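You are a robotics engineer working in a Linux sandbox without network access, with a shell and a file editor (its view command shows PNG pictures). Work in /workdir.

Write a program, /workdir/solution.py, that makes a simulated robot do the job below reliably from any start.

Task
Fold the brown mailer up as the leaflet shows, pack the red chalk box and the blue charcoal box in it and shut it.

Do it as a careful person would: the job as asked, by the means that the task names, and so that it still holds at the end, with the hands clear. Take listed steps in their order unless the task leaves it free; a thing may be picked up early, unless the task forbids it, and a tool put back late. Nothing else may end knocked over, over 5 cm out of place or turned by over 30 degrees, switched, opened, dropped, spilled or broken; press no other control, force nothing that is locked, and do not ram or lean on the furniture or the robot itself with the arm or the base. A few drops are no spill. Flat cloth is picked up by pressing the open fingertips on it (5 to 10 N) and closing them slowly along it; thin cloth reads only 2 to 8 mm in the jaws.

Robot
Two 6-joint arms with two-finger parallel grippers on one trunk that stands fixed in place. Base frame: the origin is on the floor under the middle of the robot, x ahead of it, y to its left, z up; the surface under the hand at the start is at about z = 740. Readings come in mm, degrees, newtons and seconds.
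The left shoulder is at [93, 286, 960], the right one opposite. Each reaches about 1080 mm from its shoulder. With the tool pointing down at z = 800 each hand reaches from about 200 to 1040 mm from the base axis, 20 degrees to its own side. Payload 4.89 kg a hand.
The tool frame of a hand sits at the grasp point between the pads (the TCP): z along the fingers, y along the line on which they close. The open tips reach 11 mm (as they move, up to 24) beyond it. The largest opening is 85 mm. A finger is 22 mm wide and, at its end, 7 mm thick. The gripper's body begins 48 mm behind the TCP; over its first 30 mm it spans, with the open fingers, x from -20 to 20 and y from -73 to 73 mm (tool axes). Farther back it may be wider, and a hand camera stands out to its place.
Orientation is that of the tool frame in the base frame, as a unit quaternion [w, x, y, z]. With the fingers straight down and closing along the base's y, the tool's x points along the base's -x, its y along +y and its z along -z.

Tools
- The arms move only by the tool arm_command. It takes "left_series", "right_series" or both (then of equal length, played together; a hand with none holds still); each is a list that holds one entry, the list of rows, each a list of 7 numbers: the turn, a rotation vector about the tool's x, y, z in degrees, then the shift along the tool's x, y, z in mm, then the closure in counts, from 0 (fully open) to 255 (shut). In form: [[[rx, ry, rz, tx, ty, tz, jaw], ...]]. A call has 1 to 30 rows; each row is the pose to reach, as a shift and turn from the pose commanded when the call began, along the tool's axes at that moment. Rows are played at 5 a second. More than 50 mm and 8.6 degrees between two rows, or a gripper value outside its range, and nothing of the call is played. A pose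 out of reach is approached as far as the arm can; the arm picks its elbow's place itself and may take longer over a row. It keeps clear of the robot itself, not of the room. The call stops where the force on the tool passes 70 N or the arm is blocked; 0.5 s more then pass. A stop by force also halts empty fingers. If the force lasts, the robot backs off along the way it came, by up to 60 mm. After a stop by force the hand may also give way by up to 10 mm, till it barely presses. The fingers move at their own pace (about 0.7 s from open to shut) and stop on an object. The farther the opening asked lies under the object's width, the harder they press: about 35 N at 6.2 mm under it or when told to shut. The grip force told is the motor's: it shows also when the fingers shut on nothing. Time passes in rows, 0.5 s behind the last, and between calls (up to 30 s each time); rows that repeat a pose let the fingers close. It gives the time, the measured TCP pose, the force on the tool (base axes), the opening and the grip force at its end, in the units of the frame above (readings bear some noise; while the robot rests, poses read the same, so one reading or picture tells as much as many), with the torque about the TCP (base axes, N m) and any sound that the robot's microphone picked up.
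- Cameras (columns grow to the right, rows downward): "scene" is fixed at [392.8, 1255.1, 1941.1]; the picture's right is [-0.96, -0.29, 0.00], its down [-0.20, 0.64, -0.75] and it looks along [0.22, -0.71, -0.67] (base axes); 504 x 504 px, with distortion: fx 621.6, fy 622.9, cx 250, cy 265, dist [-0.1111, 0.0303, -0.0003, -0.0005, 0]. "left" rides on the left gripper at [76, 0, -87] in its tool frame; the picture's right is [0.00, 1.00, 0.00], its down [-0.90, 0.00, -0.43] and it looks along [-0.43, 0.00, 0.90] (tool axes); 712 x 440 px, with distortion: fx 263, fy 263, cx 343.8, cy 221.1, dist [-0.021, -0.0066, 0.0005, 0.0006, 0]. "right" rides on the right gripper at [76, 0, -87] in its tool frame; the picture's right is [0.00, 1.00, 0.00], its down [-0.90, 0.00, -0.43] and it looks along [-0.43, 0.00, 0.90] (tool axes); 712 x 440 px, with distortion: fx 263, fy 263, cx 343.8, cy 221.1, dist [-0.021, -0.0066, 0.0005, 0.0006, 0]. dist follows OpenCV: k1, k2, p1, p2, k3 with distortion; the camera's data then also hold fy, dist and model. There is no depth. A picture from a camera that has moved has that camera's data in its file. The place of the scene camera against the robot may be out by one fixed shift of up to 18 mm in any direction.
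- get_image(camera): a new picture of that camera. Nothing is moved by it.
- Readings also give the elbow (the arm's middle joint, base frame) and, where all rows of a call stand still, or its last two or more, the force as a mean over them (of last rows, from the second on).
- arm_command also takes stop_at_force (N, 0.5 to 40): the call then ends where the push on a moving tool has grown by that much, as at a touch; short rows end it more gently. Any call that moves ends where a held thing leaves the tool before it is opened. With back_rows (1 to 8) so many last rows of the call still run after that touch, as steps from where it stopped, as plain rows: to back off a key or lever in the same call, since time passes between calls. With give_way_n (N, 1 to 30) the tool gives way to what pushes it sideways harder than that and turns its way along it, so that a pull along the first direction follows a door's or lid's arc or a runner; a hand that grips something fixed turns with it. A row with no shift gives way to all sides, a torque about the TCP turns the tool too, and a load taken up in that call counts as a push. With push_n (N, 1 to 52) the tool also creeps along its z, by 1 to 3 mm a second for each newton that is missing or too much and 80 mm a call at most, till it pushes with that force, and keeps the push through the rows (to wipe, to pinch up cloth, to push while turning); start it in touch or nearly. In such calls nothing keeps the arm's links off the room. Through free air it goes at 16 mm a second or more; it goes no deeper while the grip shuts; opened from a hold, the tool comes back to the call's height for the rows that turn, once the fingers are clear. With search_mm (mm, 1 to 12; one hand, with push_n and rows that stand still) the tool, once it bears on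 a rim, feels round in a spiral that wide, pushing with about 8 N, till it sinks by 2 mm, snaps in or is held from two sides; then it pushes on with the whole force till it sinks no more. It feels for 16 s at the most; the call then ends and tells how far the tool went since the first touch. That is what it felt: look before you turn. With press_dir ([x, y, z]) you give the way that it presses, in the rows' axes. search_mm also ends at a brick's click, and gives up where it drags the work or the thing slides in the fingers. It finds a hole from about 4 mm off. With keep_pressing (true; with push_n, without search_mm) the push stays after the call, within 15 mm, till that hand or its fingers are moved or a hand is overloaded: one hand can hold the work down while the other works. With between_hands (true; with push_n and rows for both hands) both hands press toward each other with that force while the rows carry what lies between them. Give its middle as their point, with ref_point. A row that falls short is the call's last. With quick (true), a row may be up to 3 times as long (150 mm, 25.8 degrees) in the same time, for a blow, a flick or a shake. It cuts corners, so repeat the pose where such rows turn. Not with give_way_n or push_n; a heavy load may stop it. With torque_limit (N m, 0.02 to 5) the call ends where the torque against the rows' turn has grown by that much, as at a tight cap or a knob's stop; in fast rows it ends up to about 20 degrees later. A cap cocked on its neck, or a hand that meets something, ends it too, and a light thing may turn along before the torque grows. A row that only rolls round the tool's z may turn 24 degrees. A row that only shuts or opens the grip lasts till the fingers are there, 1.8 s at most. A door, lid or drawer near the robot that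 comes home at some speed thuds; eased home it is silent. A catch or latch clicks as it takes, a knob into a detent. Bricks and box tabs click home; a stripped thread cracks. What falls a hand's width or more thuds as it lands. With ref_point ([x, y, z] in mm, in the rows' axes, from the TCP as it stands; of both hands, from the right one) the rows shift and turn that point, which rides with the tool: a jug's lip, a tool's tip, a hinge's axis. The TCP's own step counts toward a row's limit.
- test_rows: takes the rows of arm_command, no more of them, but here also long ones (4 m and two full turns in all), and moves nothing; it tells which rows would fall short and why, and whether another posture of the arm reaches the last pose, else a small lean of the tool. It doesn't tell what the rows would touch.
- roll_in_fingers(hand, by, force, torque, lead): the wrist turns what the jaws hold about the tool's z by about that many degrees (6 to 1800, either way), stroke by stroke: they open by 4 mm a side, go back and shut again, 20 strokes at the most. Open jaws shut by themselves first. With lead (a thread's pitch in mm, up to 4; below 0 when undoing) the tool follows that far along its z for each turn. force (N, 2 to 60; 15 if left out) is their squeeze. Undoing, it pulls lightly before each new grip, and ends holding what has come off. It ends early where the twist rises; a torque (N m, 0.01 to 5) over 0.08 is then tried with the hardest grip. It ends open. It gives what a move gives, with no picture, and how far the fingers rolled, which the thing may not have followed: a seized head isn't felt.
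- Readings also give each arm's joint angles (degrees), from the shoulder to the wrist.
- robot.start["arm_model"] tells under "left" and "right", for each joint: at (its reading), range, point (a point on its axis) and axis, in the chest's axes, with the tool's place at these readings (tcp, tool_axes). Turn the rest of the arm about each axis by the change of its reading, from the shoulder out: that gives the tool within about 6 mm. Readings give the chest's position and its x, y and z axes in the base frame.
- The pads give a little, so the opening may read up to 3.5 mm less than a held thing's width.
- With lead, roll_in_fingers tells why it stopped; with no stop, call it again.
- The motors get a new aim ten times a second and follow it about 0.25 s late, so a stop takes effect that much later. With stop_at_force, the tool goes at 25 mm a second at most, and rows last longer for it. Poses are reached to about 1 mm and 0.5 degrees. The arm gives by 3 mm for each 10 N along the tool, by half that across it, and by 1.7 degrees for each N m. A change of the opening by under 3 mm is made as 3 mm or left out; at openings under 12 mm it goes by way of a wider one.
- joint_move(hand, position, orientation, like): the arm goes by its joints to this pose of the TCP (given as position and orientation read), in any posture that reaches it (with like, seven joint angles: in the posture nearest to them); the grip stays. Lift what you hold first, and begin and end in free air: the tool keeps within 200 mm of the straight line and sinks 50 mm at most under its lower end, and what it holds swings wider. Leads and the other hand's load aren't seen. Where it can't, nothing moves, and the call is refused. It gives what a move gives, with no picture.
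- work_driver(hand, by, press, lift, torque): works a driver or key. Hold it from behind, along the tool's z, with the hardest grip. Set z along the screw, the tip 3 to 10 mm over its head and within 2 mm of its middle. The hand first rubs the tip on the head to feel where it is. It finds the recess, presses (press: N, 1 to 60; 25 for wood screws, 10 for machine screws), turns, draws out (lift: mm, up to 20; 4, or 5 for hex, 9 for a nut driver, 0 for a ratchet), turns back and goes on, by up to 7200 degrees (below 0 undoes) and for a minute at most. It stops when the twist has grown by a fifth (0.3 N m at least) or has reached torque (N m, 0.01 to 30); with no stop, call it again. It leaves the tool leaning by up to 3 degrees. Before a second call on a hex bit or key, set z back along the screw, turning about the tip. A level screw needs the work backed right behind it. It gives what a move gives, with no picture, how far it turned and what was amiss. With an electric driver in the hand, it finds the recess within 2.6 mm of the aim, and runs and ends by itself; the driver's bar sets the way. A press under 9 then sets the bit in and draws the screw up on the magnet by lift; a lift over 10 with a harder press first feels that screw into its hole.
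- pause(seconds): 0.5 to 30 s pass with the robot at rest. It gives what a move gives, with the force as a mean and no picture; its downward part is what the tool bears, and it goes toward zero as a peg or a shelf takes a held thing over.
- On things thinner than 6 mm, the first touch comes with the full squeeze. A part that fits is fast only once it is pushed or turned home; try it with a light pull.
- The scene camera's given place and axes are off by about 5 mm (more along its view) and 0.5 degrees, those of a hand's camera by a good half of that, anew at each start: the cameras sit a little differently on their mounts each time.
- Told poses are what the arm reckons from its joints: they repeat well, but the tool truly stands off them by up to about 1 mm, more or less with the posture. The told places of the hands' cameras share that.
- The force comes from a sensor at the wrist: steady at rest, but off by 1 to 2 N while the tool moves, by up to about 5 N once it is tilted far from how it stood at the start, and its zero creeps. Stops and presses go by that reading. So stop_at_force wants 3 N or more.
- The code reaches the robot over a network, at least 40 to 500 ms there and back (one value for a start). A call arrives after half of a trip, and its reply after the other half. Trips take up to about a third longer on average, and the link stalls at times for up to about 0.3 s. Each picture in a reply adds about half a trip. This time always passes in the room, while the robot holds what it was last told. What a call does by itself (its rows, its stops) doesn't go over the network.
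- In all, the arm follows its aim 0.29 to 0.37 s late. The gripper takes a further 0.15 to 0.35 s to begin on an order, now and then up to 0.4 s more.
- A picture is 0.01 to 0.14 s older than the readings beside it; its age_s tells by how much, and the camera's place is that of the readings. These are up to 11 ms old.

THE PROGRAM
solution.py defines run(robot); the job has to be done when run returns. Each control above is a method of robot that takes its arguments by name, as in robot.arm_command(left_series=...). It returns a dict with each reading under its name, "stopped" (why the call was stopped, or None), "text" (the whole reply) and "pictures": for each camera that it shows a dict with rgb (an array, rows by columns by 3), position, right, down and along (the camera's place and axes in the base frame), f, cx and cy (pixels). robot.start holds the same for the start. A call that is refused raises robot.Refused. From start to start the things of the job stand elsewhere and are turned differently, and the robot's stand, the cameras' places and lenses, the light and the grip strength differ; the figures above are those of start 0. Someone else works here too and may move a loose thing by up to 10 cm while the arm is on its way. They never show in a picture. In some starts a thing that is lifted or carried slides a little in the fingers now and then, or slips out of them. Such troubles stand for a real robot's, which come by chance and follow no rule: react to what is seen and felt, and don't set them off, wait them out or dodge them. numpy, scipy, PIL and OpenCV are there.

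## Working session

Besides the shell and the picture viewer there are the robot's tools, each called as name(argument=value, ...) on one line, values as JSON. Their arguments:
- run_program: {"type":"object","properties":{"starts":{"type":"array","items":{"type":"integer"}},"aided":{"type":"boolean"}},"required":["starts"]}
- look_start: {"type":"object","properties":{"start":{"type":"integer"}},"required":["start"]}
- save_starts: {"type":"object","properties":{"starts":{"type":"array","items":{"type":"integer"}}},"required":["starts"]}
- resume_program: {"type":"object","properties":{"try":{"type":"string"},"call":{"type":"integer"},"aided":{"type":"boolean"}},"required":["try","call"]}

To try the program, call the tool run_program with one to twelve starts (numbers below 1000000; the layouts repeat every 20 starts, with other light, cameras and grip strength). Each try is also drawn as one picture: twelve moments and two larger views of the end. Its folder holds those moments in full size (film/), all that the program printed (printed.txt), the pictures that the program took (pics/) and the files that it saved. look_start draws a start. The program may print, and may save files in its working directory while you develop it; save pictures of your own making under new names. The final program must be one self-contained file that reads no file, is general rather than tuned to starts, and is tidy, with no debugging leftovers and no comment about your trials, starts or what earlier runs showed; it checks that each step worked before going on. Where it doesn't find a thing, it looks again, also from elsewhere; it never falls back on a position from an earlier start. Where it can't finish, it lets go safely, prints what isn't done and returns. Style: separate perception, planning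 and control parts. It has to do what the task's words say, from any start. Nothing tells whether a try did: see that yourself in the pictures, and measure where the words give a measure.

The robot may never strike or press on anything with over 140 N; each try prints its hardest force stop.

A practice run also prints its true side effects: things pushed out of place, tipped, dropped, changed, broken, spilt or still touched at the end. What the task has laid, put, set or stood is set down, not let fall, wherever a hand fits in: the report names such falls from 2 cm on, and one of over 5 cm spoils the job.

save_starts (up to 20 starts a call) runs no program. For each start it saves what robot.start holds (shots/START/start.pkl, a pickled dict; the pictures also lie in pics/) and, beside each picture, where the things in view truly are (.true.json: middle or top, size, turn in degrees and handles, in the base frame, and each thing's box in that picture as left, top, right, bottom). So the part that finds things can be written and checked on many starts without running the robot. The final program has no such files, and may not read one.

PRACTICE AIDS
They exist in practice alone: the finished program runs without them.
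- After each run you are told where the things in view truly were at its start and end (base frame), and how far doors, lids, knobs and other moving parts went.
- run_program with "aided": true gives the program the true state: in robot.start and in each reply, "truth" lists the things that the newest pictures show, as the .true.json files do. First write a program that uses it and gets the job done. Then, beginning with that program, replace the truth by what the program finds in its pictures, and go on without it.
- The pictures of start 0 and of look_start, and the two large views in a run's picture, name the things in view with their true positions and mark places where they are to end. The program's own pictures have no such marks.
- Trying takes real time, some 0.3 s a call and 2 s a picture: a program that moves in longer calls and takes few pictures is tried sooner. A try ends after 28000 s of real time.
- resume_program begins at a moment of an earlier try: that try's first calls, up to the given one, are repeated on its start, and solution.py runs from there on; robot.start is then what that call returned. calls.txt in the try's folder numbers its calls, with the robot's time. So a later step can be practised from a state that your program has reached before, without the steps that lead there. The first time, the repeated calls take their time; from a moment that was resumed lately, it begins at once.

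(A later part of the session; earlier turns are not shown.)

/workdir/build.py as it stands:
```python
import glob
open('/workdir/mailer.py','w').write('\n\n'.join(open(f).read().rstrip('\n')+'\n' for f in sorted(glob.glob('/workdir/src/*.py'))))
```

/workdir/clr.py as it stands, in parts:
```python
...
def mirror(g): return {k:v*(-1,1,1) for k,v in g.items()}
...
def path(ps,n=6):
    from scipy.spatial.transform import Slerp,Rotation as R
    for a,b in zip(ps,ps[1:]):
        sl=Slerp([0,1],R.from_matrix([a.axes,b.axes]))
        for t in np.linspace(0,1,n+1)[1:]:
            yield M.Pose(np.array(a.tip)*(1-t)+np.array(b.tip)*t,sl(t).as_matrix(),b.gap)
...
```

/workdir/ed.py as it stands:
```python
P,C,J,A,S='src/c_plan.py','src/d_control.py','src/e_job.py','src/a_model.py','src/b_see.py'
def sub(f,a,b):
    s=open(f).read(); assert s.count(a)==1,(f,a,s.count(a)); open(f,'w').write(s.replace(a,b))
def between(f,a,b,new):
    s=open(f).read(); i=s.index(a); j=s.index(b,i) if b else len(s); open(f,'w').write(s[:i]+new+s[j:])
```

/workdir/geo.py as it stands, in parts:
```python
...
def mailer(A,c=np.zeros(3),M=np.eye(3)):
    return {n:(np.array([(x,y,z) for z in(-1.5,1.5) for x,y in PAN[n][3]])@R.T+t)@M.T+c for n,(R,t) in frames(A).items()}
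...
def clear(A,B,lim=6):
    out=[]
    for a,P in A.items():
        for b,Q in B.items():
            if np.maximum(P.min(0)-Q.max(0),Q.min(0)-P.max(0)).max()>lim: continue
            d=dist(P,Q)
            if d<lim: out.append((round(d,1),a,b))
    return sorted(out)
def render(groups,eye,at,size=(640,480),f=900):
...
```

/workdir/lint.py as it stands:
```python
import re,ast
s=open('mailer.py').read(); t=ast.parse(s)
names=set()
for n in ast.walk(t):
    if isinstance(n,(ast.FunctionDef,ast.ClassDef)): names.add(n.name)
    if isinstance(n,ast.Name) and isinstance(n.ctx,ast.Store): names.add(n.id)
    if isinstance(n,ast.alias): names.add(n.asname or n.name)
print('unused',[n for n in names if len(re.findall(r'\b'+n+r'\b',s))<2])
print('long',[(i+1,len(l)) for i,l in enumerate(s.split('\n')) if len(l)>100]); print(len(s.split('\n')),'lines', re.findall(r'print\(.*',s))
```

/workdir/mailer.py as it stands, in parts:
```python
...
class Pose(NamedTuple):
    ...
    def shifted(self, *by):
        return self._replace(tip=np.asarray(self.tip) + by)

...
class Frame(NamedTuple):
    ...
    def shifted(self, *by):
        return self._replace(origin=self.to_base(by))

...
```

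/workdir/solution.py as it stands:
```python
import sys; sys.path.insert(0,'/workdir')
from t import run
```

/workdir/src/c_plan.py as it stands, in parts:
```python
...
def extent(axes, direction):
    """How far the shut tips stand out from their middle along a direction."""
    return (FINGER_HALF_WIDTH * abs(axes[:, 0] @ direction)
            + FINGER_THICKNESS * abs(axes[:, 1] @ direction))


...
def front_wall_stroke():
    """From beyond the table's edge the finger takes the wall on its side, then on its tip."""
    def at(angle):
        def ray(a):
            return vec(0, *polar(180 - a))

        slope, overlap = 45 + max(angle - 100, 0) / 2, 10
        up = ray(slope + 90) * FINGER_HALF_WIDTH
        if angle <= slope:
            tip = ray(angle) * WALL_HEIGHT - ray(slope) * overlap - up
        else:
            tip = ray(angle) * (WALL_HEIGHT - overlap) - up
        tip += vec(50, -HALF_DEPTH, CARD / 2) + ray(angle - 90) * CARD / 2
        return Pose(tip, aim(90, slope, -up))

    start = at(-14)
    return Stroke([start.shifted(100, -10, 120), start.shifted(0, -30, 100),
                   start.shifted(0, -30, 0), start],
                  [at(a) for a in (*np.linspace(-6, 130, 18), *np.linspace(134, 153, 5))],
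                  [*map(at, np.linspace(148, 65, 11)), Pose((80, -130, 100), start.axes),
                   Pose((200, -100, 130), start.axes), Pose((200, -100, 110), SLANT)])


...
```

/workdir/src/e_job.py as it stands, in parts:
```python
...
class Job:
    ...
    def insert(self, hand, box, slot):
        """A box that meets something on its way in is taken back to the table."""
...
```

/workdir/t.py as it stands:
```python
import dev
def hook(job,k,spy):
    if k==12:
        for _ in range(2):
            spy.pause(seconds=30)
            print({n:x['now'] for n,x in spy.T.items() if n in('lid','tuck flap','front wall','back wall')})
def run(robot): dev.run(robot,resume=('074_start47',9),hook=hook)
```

```bash
cd /workdir && cat clr.py | head -70; sed -n 1,200p geo.py | head -120
```

```text
"""dev: clearance of right-hand poses (work frame) against the folded tray and the left holder"""
import numpy as np, geo, mailer as M
from geo import V
def G(p,box=None):
    g=geo.hand(p.tcp,p.axes,p.gap+(2.5 if box else 0))
    if box: g['BOX']=geo.box(np.array(p.tip)+p.axes[:,2]*-1.5,V(box.length/2,box.width/2,8.5),p.axes)
    return g
def mirror(g): return {k:v*(-1,1,1) for k,v in g.items()}
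def tray(lid=-35,tuck=80,wing=91):
    A={'front wall':88,'back wall':88,'lid':lid,'tuck flap':tuck}
    for w in('left','right'): A.update({w+' front ear':90,w+' back ear':90,w+' lid wing':wing,w+' outer wall':90,w+' wall top':90,w+' inner wall':90})
    return {k:v for k,v in geo.mailer(A).items() if 'ear' not in k and k!='base'}
def path(ps,n=6):
    from scipy.spatial.transform import Slerp,Rotation as R
    for a,b in zip(ps,ps[1:]):
        sl=Slerp([0,1],R.from_matrix([a.axes,b.axes]))
        for t in np.linspace(0,1,n+1)[1:]:
            yield M.Pose(np.array(a.tip)*(1-t)+np.array(b.tip)*t,sl(t).as_matrix(),b.gap)
def check(ps,box=None,holder=M.WALL_GRIP.opened(9.6),lim=9,n=6,**k):
    T=tray(**k); H=mirror(G(holder)) if holder else {}
    for p in path(ps,n):
        g=G(p,box); c=geo.clear(g,{**T,**{'H'+k:v for k,v in H.items()}},lim)
        if c: print(np.round(p.tip),[(float(a),b,d) for a,b,d in c[:3]])
"""dev only: offline geometry (gripper, arm, mailer), clearances, renderer"""
from lib import *
import cv2
from PIL import Image
AM=pickle.load(open('/workdir/shots/0/start.pkl','rb'))['arm_model']
def fk(h,q,full=False):
    m=AM[h]; R=np.eye(3); t=np.zeros(3); pts=[]; axs=[]
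    for i in range(7):
        a=np.array(m['axis'][i]); p=np.array(m['point'][i])+V(0,0,960)
        pts.append(R@p+t); axs.append(R@a)
        if i==2: continue
        Q=Rot.from_rotvec(unit(a)*(q[i]-m['at'][i]),degrees=True).as_matrix()
        t=R@(p-Q@p)+t; R=R@Q
    P=R@(np.array(m['tcp'])+V(0,0,960))+t; T=R@np.array(m['tool_axes']).T
    return (P,T,pts,axs) if full else (P,T)
def ik(h,p,R,q=None):
    q=np.array(AM[h]['at'] if q is None else q,float)
    for it in range(120):
        P,T,pts,axs=fk(h,q,True)
        e=np.r_[(p-P)/300,Rot.from_matrix(R@T.T).as_rotvec()]
        if np.linalg.norm(e)<1e-3: break
        J=np.array([np.r_[np.cross(a,P-c)/300,a] for a,c in zip(axs,pts)]).T
        d=np.degrees(J.T@np.linalg.solve(J@J.T+1e-3*np.eye(6),e)); d*=min(1,12/np.abs(d).max())
        q=np.clip(q+d,*np.array(AM[h]['range']).T)
    return q,np.linalg.norm(e)*300
def box(c,hs,R=np.eye(3)):
    s=np.array([[i,j,k] for i in(-1,1) for j in(-1,1) for k in(-1,1)])*hs
    return s@R.T+c
def link(a,b,hx,r):
    a=V(0,*a);b=V(0,*b);d=b-a;L=np.linalg.norm(d);z=d/L
    return box((a+b)/2,V(hx,r,L/2+r*.7),np.column_stack([V(1,0,0),np.cross(z,V(1,0,0)),z]))
def cyl(a,b,r,n=12):
    z=unit(b-a); x=unit(np.cross(z,V(.3,.5,.81))); y=np.cross(z,x); t=np.arange(n)*2*np.pi/n
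    ring=r*(np.outer(np.cos(t),x)+np.outer(np.sin(t),y)); return np.vstack([a+ring,b+ring])
def tiplen(w): return 60.9+np.sqrt(57.5**2-(w/2-5.7)**2)+44.5-138.8
def gripper(w):
    out={}
    S0=V(13.2,60.9-138.8); S1=V(w/2+7.5,tiplen(w)-44.5); C1=S1+V(18,-6.5); D0=V(30.6,54.9-138.8); D1=C1-V(6.1,49.6)
    dl=np.arctan2(S1[1]-S0[1],S1[0]-S0[0])-np.arctan2(44,37); D1=D0+V(31.5*np.cos(dl)+6.1*np.sin(dl),31.5*np.sin(dl)-6.1*np.cos(dl))
    t=tiplen(w)
    for s,n in((1,'+'),(-1,'-')):
        f=V(1,s,1)
        out['pad'+n]=box(V(0,w/2+3.5,t-18.75),V(11,3.5,18.75))*f
        out['back'+n]=box(V(0,w/2+10.5,t-26),V(7.5,3.5,19))*f
        out['knuckle'+n]=link(S1,C1,13,6)*f
        out['spring'+n]=link(S0,S1,19,5.5)*f
        out['coupler'+n]=link(D1,C1,13,6)*f
        out['driver'+n]=link(D0,D1,6,6)*f
    out['palm']=box(V(0,0,-75),V(18,30,25)); out['body']=cyl(V(0,0,-98),V(0,0,-200),38)
    out['block']=box(V(-45,0,-101),V(10,19,19)); out['cam']=box(V(81,0,-98),V(13,14,13),ry(-25)); out['mount']=box(V(52,0,-111),V(18,8,4),ry(-25))
    return out
def armparts(h,q):
    P,T,p,a=fk(h,q,True); z=T[:,2]
    w2=p[5]; w3=P-z*242; 
    d=unit(p[5]-p[4]); off=unit(w3-w2)
    el=p[3]+d*((p[4]-p[3])@d)
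    return {'w3':cyl(w3+z*45,w3-z*58,42),'w23':cyl(w3,w2-off*58,42),'w1':cyl(p[4]-d*55,p[5],42),'fore':cyl(el,p[4],42),'upper':cyl(p[1],p[3],58)}
def hand(p,R,w): return {k:v@R.T+p for k,v in gripper(w).items()}
EAR=[(85,54),(128.5,54),(132.5,58),(132.5,91),(108,105.7),(85,107)]
WING=[(77,111),(87.5,113.4),(97,119.3),(107,128.5),(116.6,140.2),(125,153.5),(125,185.2),(77,202.2)]
def mir(P,sx,sy=1): return [(x*sx,y*sy) for x,y in P]
def rect(x0,x1,y0,y1): return [(x0,y0),(x1,y0),(x1,y1),(x0,y1)]
PAN={'base':(None,None,None,rect(-88,88,-51.5,51.5)),
 'front wall':('base',(0,-51.5),(-1,0),rect(-85,85,-109.4,-51.5)),'back wall':('base',(0,51.5),(1,0),rect(-85,85,51.5,109.5)),
 'lid':('back wall',(0,109.5),(1,0),rect(-77,77,109.5,209)),'tuck flap':('lid',(0,209),(1,0),[(-71,209),(71,209),(71,240),(65,255),(50,261),(-50,261),(-65,255),(-71,240)])}
for s,n in((1,'right'),(-1,'left')):
    PAN[n+' front ear']=('front wall',(85*s,0),(0,-s),mir(EAR,s,-1)); PAN[n+' back ear']=('back wall',(85*s,0),(0,-s),mir(EAR,s))
    PAN[n+' lid wing']=('lid',(77*s,0),(0,-s),mir(WING,s))
    PAN[n+' outer wall']=('base',(88*s,0),(0,-s),mir(rect(88,146.3,-52.9,52.9),s))
    PAN[n+' wall top']=(n+' outer wall',(146.3*s,0),(0,-s),mir(rect(146.3,153.1,-48.9,48.9),s))
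    PAN[n+' inner wall']=(n+' wall top',(153.1*s,0),(0,-s),mir([(153.1,-48.5),(209.3,-45.5),(209.3,45.5),(153.1,48.5)],s))
def frames(A):
    F={'base':(np.eye(3),V(0,0,1.5))}
    for n,(par,pv,ax,_) in PAN.items():
        if par:
            R,t=F[par]; Q=Rot.from_rotvec(V(*ax,0)*A.get(n,0),degrees=True).as_matrix(); p=V(*pv,0)
            F[n]=(R@Q,R@(p-Q@p)+t)
    return F
def mailer(A,c=np.zeros(3),M=np.eye(3)):
    return {n:(np.array([(x,y,z) for z in(-1.5,1.5) for x,y in PAN[n][3]])@R.T+t)@M.T+c for n,(R,t) in frames(A).items()}
def dist(A,B):
    """distance between convex hulls of point sets (GJK-like); 0 if overlapping"""
    from scipy.optimize import nnls
    D=(A[:,None]-B[None]).reshape(-1,3)
    x,_=nnls(np.vstack([D.T,np.full(len(D),1e3)]),V(0,0,0,1e3)); return np.linalg.norm(D.T@x/x.sum())
def clear(A,B,lim=6):
    out=[]
    for a,P in A.items():
        for b,Q in B.items():
            if np.maximum(P.min(0)-Q.max(0),Q.min(0)-P.max(0)).max()>lim: continue
            d=dist(P,Q)
            if d<lim: out.append((round(d,1),a,b))
    return sorted(out)
def render(groups,eye,at,size=(640,480),f=900):
    from scipy.spatial import ConvexHull
    z=unit(at-eye); x=unit(np.cross(z,UP)); y=np.cross(z,x); W,H=size
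    img=np.full((H,W,3),235,np.uint8); zb=np.full((H,W),0.)
    for parts,col in groups:
        for P in parts.values():
            hu=ConvexHull(P); C=(P-eye)@np.array([x,y,z]).T
            if C[:,2].min()<20: continue
            uv=C[:,:2]/C[:,2:]*f+V(W/2,H/2)
            for s,e in zip(hu.simplices,hu.equations):
                if e[:3]@(P[s[0]]-eye)>0: continue
                t=uv[s]; a=np.clip(np.floor(t.min(0)).astype(int),0,size); b=np.clip(np.ceil(t.max(0)).astype(int)+1,0,size)
                if (b<=a).any(): continue
                Mx=np.column_stack([t,np.ones(3)])
                if abs(np.linalg.det(Mx))<1e-3: continue
                U,Vv=np.meshgrid(np.arange(a[0],b[0]),np.arange(a[1],b[1])); l=np.stack([U,Vv,U*0+1],-1)@np.linalg.inv(Mx)
                iz=l@(1/C[s,2]); sl=np.s_[a[1]:b[1],a[0]:b[0]]; m=(l>=-1e-6).all(-1)&(iz>zb[sl])
                zb[sl][m]=iz[m]; img[sl][m]=np.array(col)*(.65+.35*(e[:3]@unit(V(-.5,-.3,.8))))
    return img
def table(edge): return {'table':box(V(edge+400,0,725),V(400,700,15))}
```

```bash
cd /workdir && cat > tmp/fw.py <<'E'
import sys; sys.path.insert(0,'/workdir')
import numpy as np, geo, mailer as M, clr
np.set_printoptions(precision=1,suppress=True)
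hp=M.HOLD_FROM_ABOVE.approach[-1]
hp=hp.shifted(0,0,-14+3+M.extent(hp.axes,M.Z))
print(hp.tip)
for dy in (0,-3):
    H=clr.mirror(clr.G(hp.shifted(0,dy,0)))
    for F in (134,138,143,148):
        for my in (0,4):
            T=geo.mailer({'front wall':F,'back wall':79},c=geo.V(0,my,0))
            print('dy',dy,'F',F,'my',my,[(float(a),b,c) for a,b,c in geo.clear(H,{k:T[k] for k in('front wall','back wall','lid')},14)[:4]])
H=clr.mirror(clr.G(hp))
for p in M.front_wall_stroke().bend[-6:]:
    print(p.tip,[(float(a),b,c) for a,b,c in geo.clear(clr.G(p),H,40)[:3]])
p=M.front_wall_stroke().bend[-1]
T=geo.mailer({'front wall':143,'back wall':79})
from PIL import Image
ims=[geo.render([(T,(200,160,110)),(H,(90,90,200)),(clr.G(p),(200,90,90))],eye,geo.V(0,0,70),size=(600,520),f=f) for eye,f in((geo.V(-700,0,90),1300),(geo.V(100,-700,260),1100))]
Image.fromarray(np.hstack(ims)).save('tmp/m.png')
E
python tmp/fw.py; grep -n "^75\|^ *75 " runs/074_start21/calls.txt | cut -c1-400; grep "^#75 " runs/074_start21/log.txt
```

```text
[28.  28.   5.6]
dy 0 F 134 my 0 [(0.0, 'block', 'lid'), (11.4, 'pad-', 'back wall'), (11.8, 'pad+', 'back wall')]
dy 0 F 134 my 4 [(2.8, 'block', 'lid'), (11.2, 'spring+', 'front wall'), (11.2, 'spring-', 'front wall')]
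dy 0 F 138 my 0 [(0.0, 'block', 'lid'), (11.4, 'pad-', 'back wall'), (11.8, 'pad+', 'back wall'), (12.8, 'spring-', 'front wall')]
dy 0 F 138 my 4 [(2.8, 'block', 'lid'), (8.8, 'spring-', 'front wall'), (9.6, 'spring+', 'front wall')]
dy 0 F 143 my 0 [(0.0, 'block', 'lid'), (10.8, 'spring-', 'front wall'), (11.4, 'pad-', 'back wall'), (11.8, 'pad+', 'back wall')]
dy 0 F 143 my 4 [(2.8, 'block', 'lid'), (7.4, 'spring-', 'front wall'), (9.5, 'spring+', 'front wall'), (12.5, 'knuckle-', 'front wall')]
dy 0 F 148 my 0 [(0.0, 'block', 'lid'), (10.7, 'spring-', 'front wall'), (11.4, 'pad-', 'back wall'), (11.8, 'pad+', 'back wall')]
dy 0 F 148 my 4 [(2.8, 'block', 'lid'), (7.9, 'spring-', 'front wall'), (11.2, 'spring+', 'front wall'), (11.8, 'pad+', 'front wall')]
dy -3 F 134 my 0 [(1.8, 'block', 'lid'), (12.2, 'spring+', 'front wall'), (12.2, 'spring-', 'front wall')]
dy -3 F 134 my 4 [(5.7, 'block', 'lid'), (8.2, 'spring-', 'front wall'), (8.3, 'spring+', 'front wall')]
dy -3 F 138 my 0 [(1.8, 'block', 'lid'), (9.8, 'spring-', 'front wall'), (10.5, 'spring+', 'front wall')]
dy -3 F 138 my 4 [(5.7, 'block', 'lid'), (5.8, 'spring-', 'front wall'), (7.2, 'spring+', 'front wall'), (11.8, 'coupler-', 'front wall')]
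dy -3 F 143 my 0 [(1.8, 'block', 'lid'), (8.2, 'spring-', 'front wall'), (10.3, 'spring+', 'front wall'), (13.4, 'knuckle-', 'front wall')]
dy -3 F 143 my 4 [(5.0, 'spring-', 'front wall'), (5.7, 'block', 'lid'), (7.6, 'spring+', 'front wall'), (9.7, 'knuckle-', 'front wall')]
dy -3 F 148 my 0 [(1.8, 'block', 'lid'), (8.5, 'spring-', 'front wall'), (11.6, 'spring+', 'front wall'), (12.8, 'pad+', 'front wall')]
dy -3 F 148 my 4 [(5.7, 'block', 'lid'), (6.7, 'spring-', 'front wall'), (8.8, 'pad+', 'front wall'), (8.8, 'pad-', 'front wall')]
[ 50.  -31.3  33.7] [(23.5, 'coupler+', 'cam'), (24.5, 'driver+', 'cam'), (34.5, 'coupler+', 'mount')]
[ 50.  -28.9  31.9] [(23.0, 'coupler+', 'cam'), (24.0, 'driver+', 'cam'), (32.9, 'coupler+', 'mount')]
[ 50.  -26.3  29.5] [(22.4, 'coupler+', 'cam'), (23.6, 'driver+', 'cam'), (32.1, 'coupler+', 'mount')]
[ 50.  -23.9  26.9] [(21.9, 'coupler+', 'cam'), (23.3, 'driver+', 'cam'), (32.6, 'coupler+', 'mount')]
[ 50.  -21.8  24.1] [(22.1, 'coupler+', 'cam'), (23.2, 'driver+', 'cam'), (33.2, 'driver+', 'mount')]
[ 50.  -19.8  21.1] [(22.9, 'coupler+', 'cam'), (23.7, 'driver+', 'cam'), (31.3, 'coupler+', 'body')]
75:75 169.6 s arm_command
#75 t169.6 fold.stroke r:F[-2.3 -1.4  4.7] w0.0 g11.8 | F=138 M=(0,3,0,2,0) lfe=-9 rfe=-9 stops so far: 1, the hardest at 70 N stopped in row 23 (left hand): the force on the tool passed its limit at 70 N (the readings are from after the
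```

View /workdir/tmp/m.png

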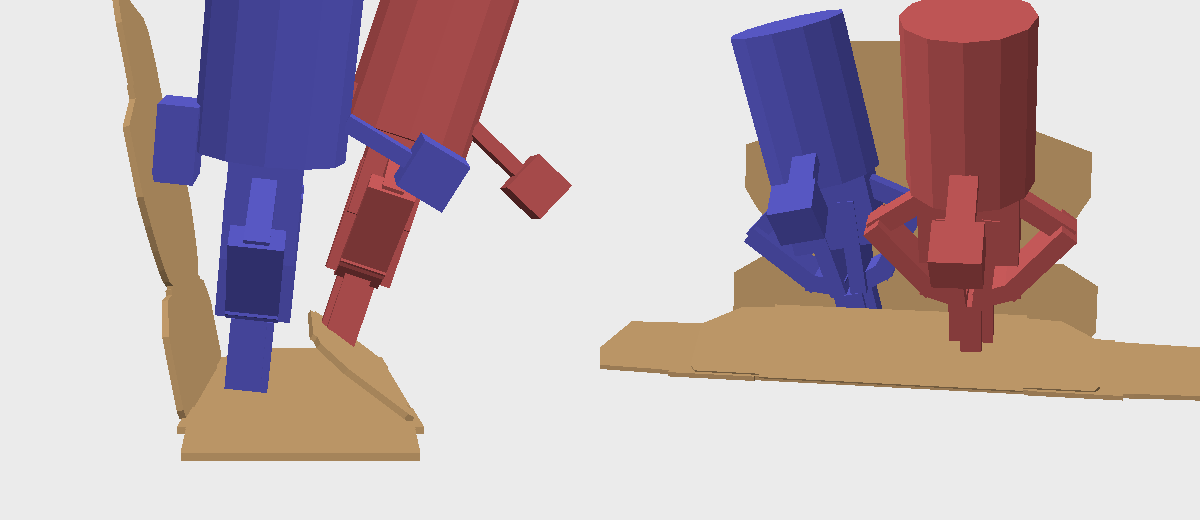

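```bash
cd /workdir && python - <<'E'
from ed import *
sub(P,"(*np.linspace(-6, 130, 18), *np.linspace(134, 153, 5))","(*np.linspace(-6, 130, 18), *np.linspace(132, 153, 11))")
E
python build.py && python lint.py | cut -c1-60; cat src/b_see.py; cat dry2.py; grep -n "ft_force" dry.py
```

```text
unused ['run']
long []
1566 lines ['print(points):', 'print(blank):', 'print(blank.
# =============================================================================
# Perception: finding the blank and the boxes in the pictures of the hands' cameras
# =============================================================================

class Picture:
    """A hand camera's picture, in which points of the room can be looked up."""
    FINGERS_FROM = 0.13     # lower in the picture (as a slope) the fingers hide the view

    def __init__(self, data):
        self.rgb = np.float32(data["rgb"])
        self.position = np.array(data["position"])
        self.axes = np.array([data["right"], data["down"], data["along"]])
        self.focal = vec(data["f"], data.get("fy", data["f"]))
        self.centre = vec(data["cx"], data["cy"])
        self.distortion = vec(*data.get("dist", (0, 0, 0, 0, 0)))
        self.lightness = cv2.GaussianBlur(np.log(self.rgb[..., :2].mean(-1) + 10), (0, 0), 0.8)

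    def project(self, points):
        """The pixels of these points, and which of them are in free view."""
        local = (points - self.position) @ self.axes.T
        x, y = np.moveaxis(local[..., :2] / np.maximum(local[..., 2:], 1), -1, 0).clip(-1.7, 1.7)
        k1, k2, p1, p2, k3 = self.distortion
        r = x * x + y * y
        gain = 1 + k1 * r + k2 * r ** 2 + k3 * r ** 3
        pixels = np.stack([x * gain + 2 * p1 * x * y + p2 * (r + 2 * x * x),
                           y * gain + 2 * p2 * x * y + p1 * (r + 2 * y * y)], -1)
        pixels = pixels * self.focal + self.centre
        inside = ((pixels > 2) & (pixels < vec(*self.rgb.shape[1::-1]) - 3)).all(-1)
        return pixels, inside & (y < self.FINGERS_FROM)

    def on_plane(self, pixels, height):
        """The points at this height that are seen at these pixels."""
        slopes = cv2.undistortPoints((pixels - self.centre)[:, None] / self.focal, np.eye(3),
                                     self.distortion)[:, 0]
        rays = np.column_stack([slopes, np.ones(len(slopes))]) @ self.axes
        return self.position + rays * (height - self.position[2]) / rays[:, 2:].clip(None, -1e-3)

    def lightness_at(self, points):
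        pixels, seen = self.project(points)
        return map_coordinates(self.lightness, np.moveaxis(pixels, -1, 0)[::-1], order=1,
                               mode="nearest"), seen


# --- The blank is lighter than the table and the floor, so it is found by its outline ---

def blank_outline():
    """Points along the outline of the flat blank, and the outward direction at each."""
    shapes = [np.float32(panel.outline) for panel in PANELS.values()]
    samples = []
    for shape in shapes:
        for start, end in zip(shape, np.roll(shape, 1, axis=0)):
            along = end - start
            count = max(1, round(np.linalg.norm(along) / 6))
            for share, sign in product((np.arange(count) + 0.5) / count, (1, -1)):
                point, outward = start + along * share, polar(bearing(along) + 90, sign)
                if all(cv2.pointPolygonTest(other, tuple(point + 7 * outward), False) < 0
                       for other in shapes):
                    samples.append((*point, CARD / 2, *outward, 0))
    return np.hsplit(np.array(samples), 2)


OUTLINE, OUTWARD = blank_outline()
CELL = 4.0                  # of the view from above in which the blank is sought
TABLE_CORNER, TABLE_CELLS = vec(380, -700), (200, 350)


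def outline_match(pictures, blank, span=3.0):
    """How much of the outline in view shows a step from light to dark, from -1 to 1."""
    points = blank.to_base(np.stack([OUTLINE - span * OUTWARD, OUTLINE + span * OUTWARD]))
    steps = []
    for picture in pictures:
        (inner, outer), seen = picture.lightness_at(points)
        steps.append(np.tanh((inner - outer) / 0.15)[seen.all(0)])
    steps = np.concatenate(steps)
    return steps.sum() / max(len(steps), len(OUTLINE) / 3)


def relief(image):
    return cv2.GaussianBlur(image, (0, 0), 0.8) - cv2.GaussianBlur(image, (0, 0), 3)


def rough_blank(pictures, table):
    """The best place and turn for the blank's shape in a view of the table from above."""
    cells = np.moveaxis(np.indices(TABLE_CELLS), 0, -1) * CELL + TABLE_CORNER
    plane = np.dstack([cells, np.full(TABLE_CELLS, table + CARD / 2)])
    view = np.zeros(TABLE_CELLS, np.float32)
    for picture in pictures:
        lightness, seen = picture.lightness_at(plane)
        view += np.tanh(relief(lightness) / 0.05) * cv2.erode(np.uint8(seen), np.ones((5, 5)))
    half, found = 76, []
    for yaw in range(-180, 180, 3):
        shape = np.zeros((2 * half + 1, 2 * half + 1), np.float32)
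        for panel in PANELS.values():
            corners = np.array(panel.outline) @ turn(Z, yaw)[:2, :2].T / CELL + half
            cv2.fillPoly(shape, [np.int32(corners[:, ::-1] * 16)], 1.0, shift=4)
        fit = cv2.filter2D(view, -1, relief(shape), borderType=cv2.BORDER_CONSTANT)
        found.append((fit.max(), yaw, np.unravel_index(fit.argmax(), fit.shape)))
    _, yaw, cell = max(found)
    return Frame(vec(*cells[cell], table), yaw)


def refined_blank(pictures, blank):
    """The best fit near a given place; None if the blank isn't there."""
    def moved(by):
        return Frame(blank.to_base((*by[:2], 0)), blank.yaw + by[2] / 3)

    by = np.zeros(3)
    for span in (7.0, 3.0):
        by = minimize(lambda by: -outline_match(pictures, moved(by), span), by,
                      method="Nelder-Mead",
                      options={"initial_simplex": by + span * np.vstack([np.eye(3), -np.ones(3)]),
                               "xatol": 0.05}).x
    return moved(by) if outline_match(pictures, moved(by)) > 0.45 else None


def locate_blank(pictures, table):
    return refined_blank(pictures, rough_blank(pictures, table))


# --- The boxes are found by their colour and placed by their silhouette ---

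DIRECTIONS = np.array([polar(angle) for angle in range(0, 360, 10)])
WORST_MISFIT = 4.5


def within_reach(x, y):
    return 540 < x < 1000 and abs(y) < 650


def colour_strength(picture, box):
    rgb = cv2.GaussianBlur(picture.rgb, (0, 0), 0.8)
    return (rgb @ np.float32(box.colour).T).min(-1) / (rgb.sum(-1) + 40)


def colour_patches(picture, box):
    """The pixels of each patch that has the box's colour, which glare may wash out. A label may
    part the colour, so pieces that lie near each other are also tried as one."""
    strength = colour_strength(picture, box)
    half_nearby = 0.4 * cv2.dilate(strength, np.ones((5, 5)))
    for least, span in ((0.025, 1), (0.045, 1), (0.08, 1), (0.14, 1), (0.045, 75), (0.08, 75)):
        mask = strength > np.maximum(half_nearby, least)
        count, labels = cv2.connectedComponents(cv2.dilate(np.uint8(mask), np.ones((span, span))))
        for label in np.flatnonzero(np.bincount(labels[mask], minlength=count) > 150):
            patch = mask & (labels == label)
            if np.percentile(strength[patch], 80) > max(1.5 * least, 0.06):
                yield np.argwhere(patch)[:, ::-1]


def fit_box(picture, box, patch, floor):
    """The place at which the box would have this patch as its silhouette, and the misfit in mm."""
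    hull = cv2.convexHull(np.float32(patch))[:, 0].astype(float)
    top = picture.on_plane(hull, floor + box.height)
    (x, y), (one, other), angle = cv2.minAreaRect(np.float32(top[:, :2]))
    if not (0.6 < max(one, other) / box.length < 1.6 and within_reach(x, y)):
        return np.inf, None
    reach = (hull @ DIRECTIONS.T).max(0)
    scale = np.linalg.norm(top.mean(0) - picture.position) / picture.focal[0]

    def misfit(values):
        corners = Frame(vec(*values[:2], floor), values[2]).to_base(box_corners(box))
        return ((picture.project(corners)[0] @ DIRECTIONS.T).max(0) - reach - values[3]) * scale

    fit = least_squares(misfit, (x, y, angle + 90 * (one < other), 0), loss="soft_l1",
                        bounds=((-np.inf,) * 3 + (-1.5,), (np.inf,) * 3 + (2.5,)))
    return np.abs(fit.fun).mean() + scale / 2, Frame(vec(*fit.x[:2], floor), wrap(fit.x[2], 180))


def best_fit(pictures, box, floor):
    fits = [fit_box(picture, box, patch, floor)
            for picture in pictures for patch in colour_patches(picture, box)]
    return min([(WORST_MISFIT, None), *fits], key=lambda fit: fit[0])


def locate_box(pictures, box, floor):
    return best_fit(pictures, box, floor)[1]


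def locate_on_side(pictures, box, floor):
    """Where the box stands on its narrow side, if that fits better than lying flat."""
    misfit, place = best_fit(pictures, box._replace(width=box.height, height=box.width), floor)
    return place if misfit < best_fit(pictures, box, floor)[0] else None
"""kinematic dry run of mailer.py with clearances against the mailer model"""
import sys,traceback
from dry import *
import mailer as M, geo
np.set_printoptions(precision=0,suppress=True)
class D(Dry):
    def reply(s):
        r=super().reply()
        for h in HANDS: r[h+'_width']=min(85,s.w[h]+2.5); r[h+'_gripper_force']=20
        return r
    def arm_command(s,**kw):
        fr=[f for f in traceback.extract_stack() if f.filename.endswith('mailer.py') and f.name not in('play','send','move','<genexpr>','<lambda>','attempt')]
        s.tag='.'.join(f'{f.name}:{f.lineno}' for f in fr[-2:])
        import io,contextlib
        b=io.StringIO()
        with contextlib.redirect_stdout(b): r=super().arm_command(**kw)
        if b.getvalue(): print(s.tag,b.getvalue().strip())
        if 'push_n' in kw:
            for h in HANDS: r[h+'_ft_force']=[0,0,2.9]
        return r
    def get_image(s,camera): return s.reply()
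M.locate_on_side=lambda *a:None; M.Picture=lambda d:None; M.attempt=lambda w,a,**k:a(); M.lies_in_tray=lambda *a,**k:True
M.Hand.press=lambda h,f,dwell=0,slide=():None
M.Job.pinch_wall=lambda j,h,g:h.move(g)
_v=M.Job.seen_in_tray
def _s(j,h,b):
    _v(j,h,b); return j.work
M.Job.seen_in_tray=_s
_i=M.Job.insert
def _ins(j,h,b,s):
    _i(j,h,b,s); raise M.Slipped
M.Job.insert=_ins
class F(np.ndarray): pass
src=open('/workdir/mailer.py').read()
import contextlib
_h=M.Hand.holding
@contextlib.contextmanager
def holding(h,hold):
    h.move(*hold.approach,speed=30); h.move(hold.approach[-1].shifted(0,0,-9)); yield
    h.back_off(*hold.step_off); h.move(*hold.leave)
M.Hand.holding=holding
import dry
_t=M.Job.tuck_lid_in
M.Job.tuck_lid_in=lambda j,h,s:_t(j,h,s) is None or s>0
_hand=dry.hand
def hand(p,R,w):
    g=_hand(p,R,w)
    for hd in job.hands.values():
        if hd.carrying and np.allclose(rob.pose[hd.name][0],p):
            L=110 if w<38 else 85; g['padbox']=geo.box(p+R[:,2]*(tiplen(w)-1.5),V(L/2,w/2,8.5),R)
    return g
dry.hand=hand
for e in map(float,sys.argv[1:] or [590,655]):
    print('edge',e); rob=D(e); job=M.Job(rob); job.work_at(M.Frame(V(e+17,0,740),-90.))
    job.boxes={M.BLUE:M.Frame(V(e+100,370,740),0.),M.RED:M.Frame(V(e+100,-370,740),0.)}
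    M.locate_box=lambda p,b,z:job.boxes[b]
    for n,st in job.steps()[3:]: st()
14:            p,R=s.pose[h]; r.update({h+'_position':list(p),h+'_orientation':q_of(R),h+'_ft_force':[0,0,0],h+'_torque':[0,0,0],h+'_width':s.w[h],h+'_gripper_force':0,h+'_joint angles':list(s.q[h])})
```

```bash
cd /workdir && cp mailer.py solution.py && cp mailer.py tmp/solution_076.py
```

```text
(no output)
```

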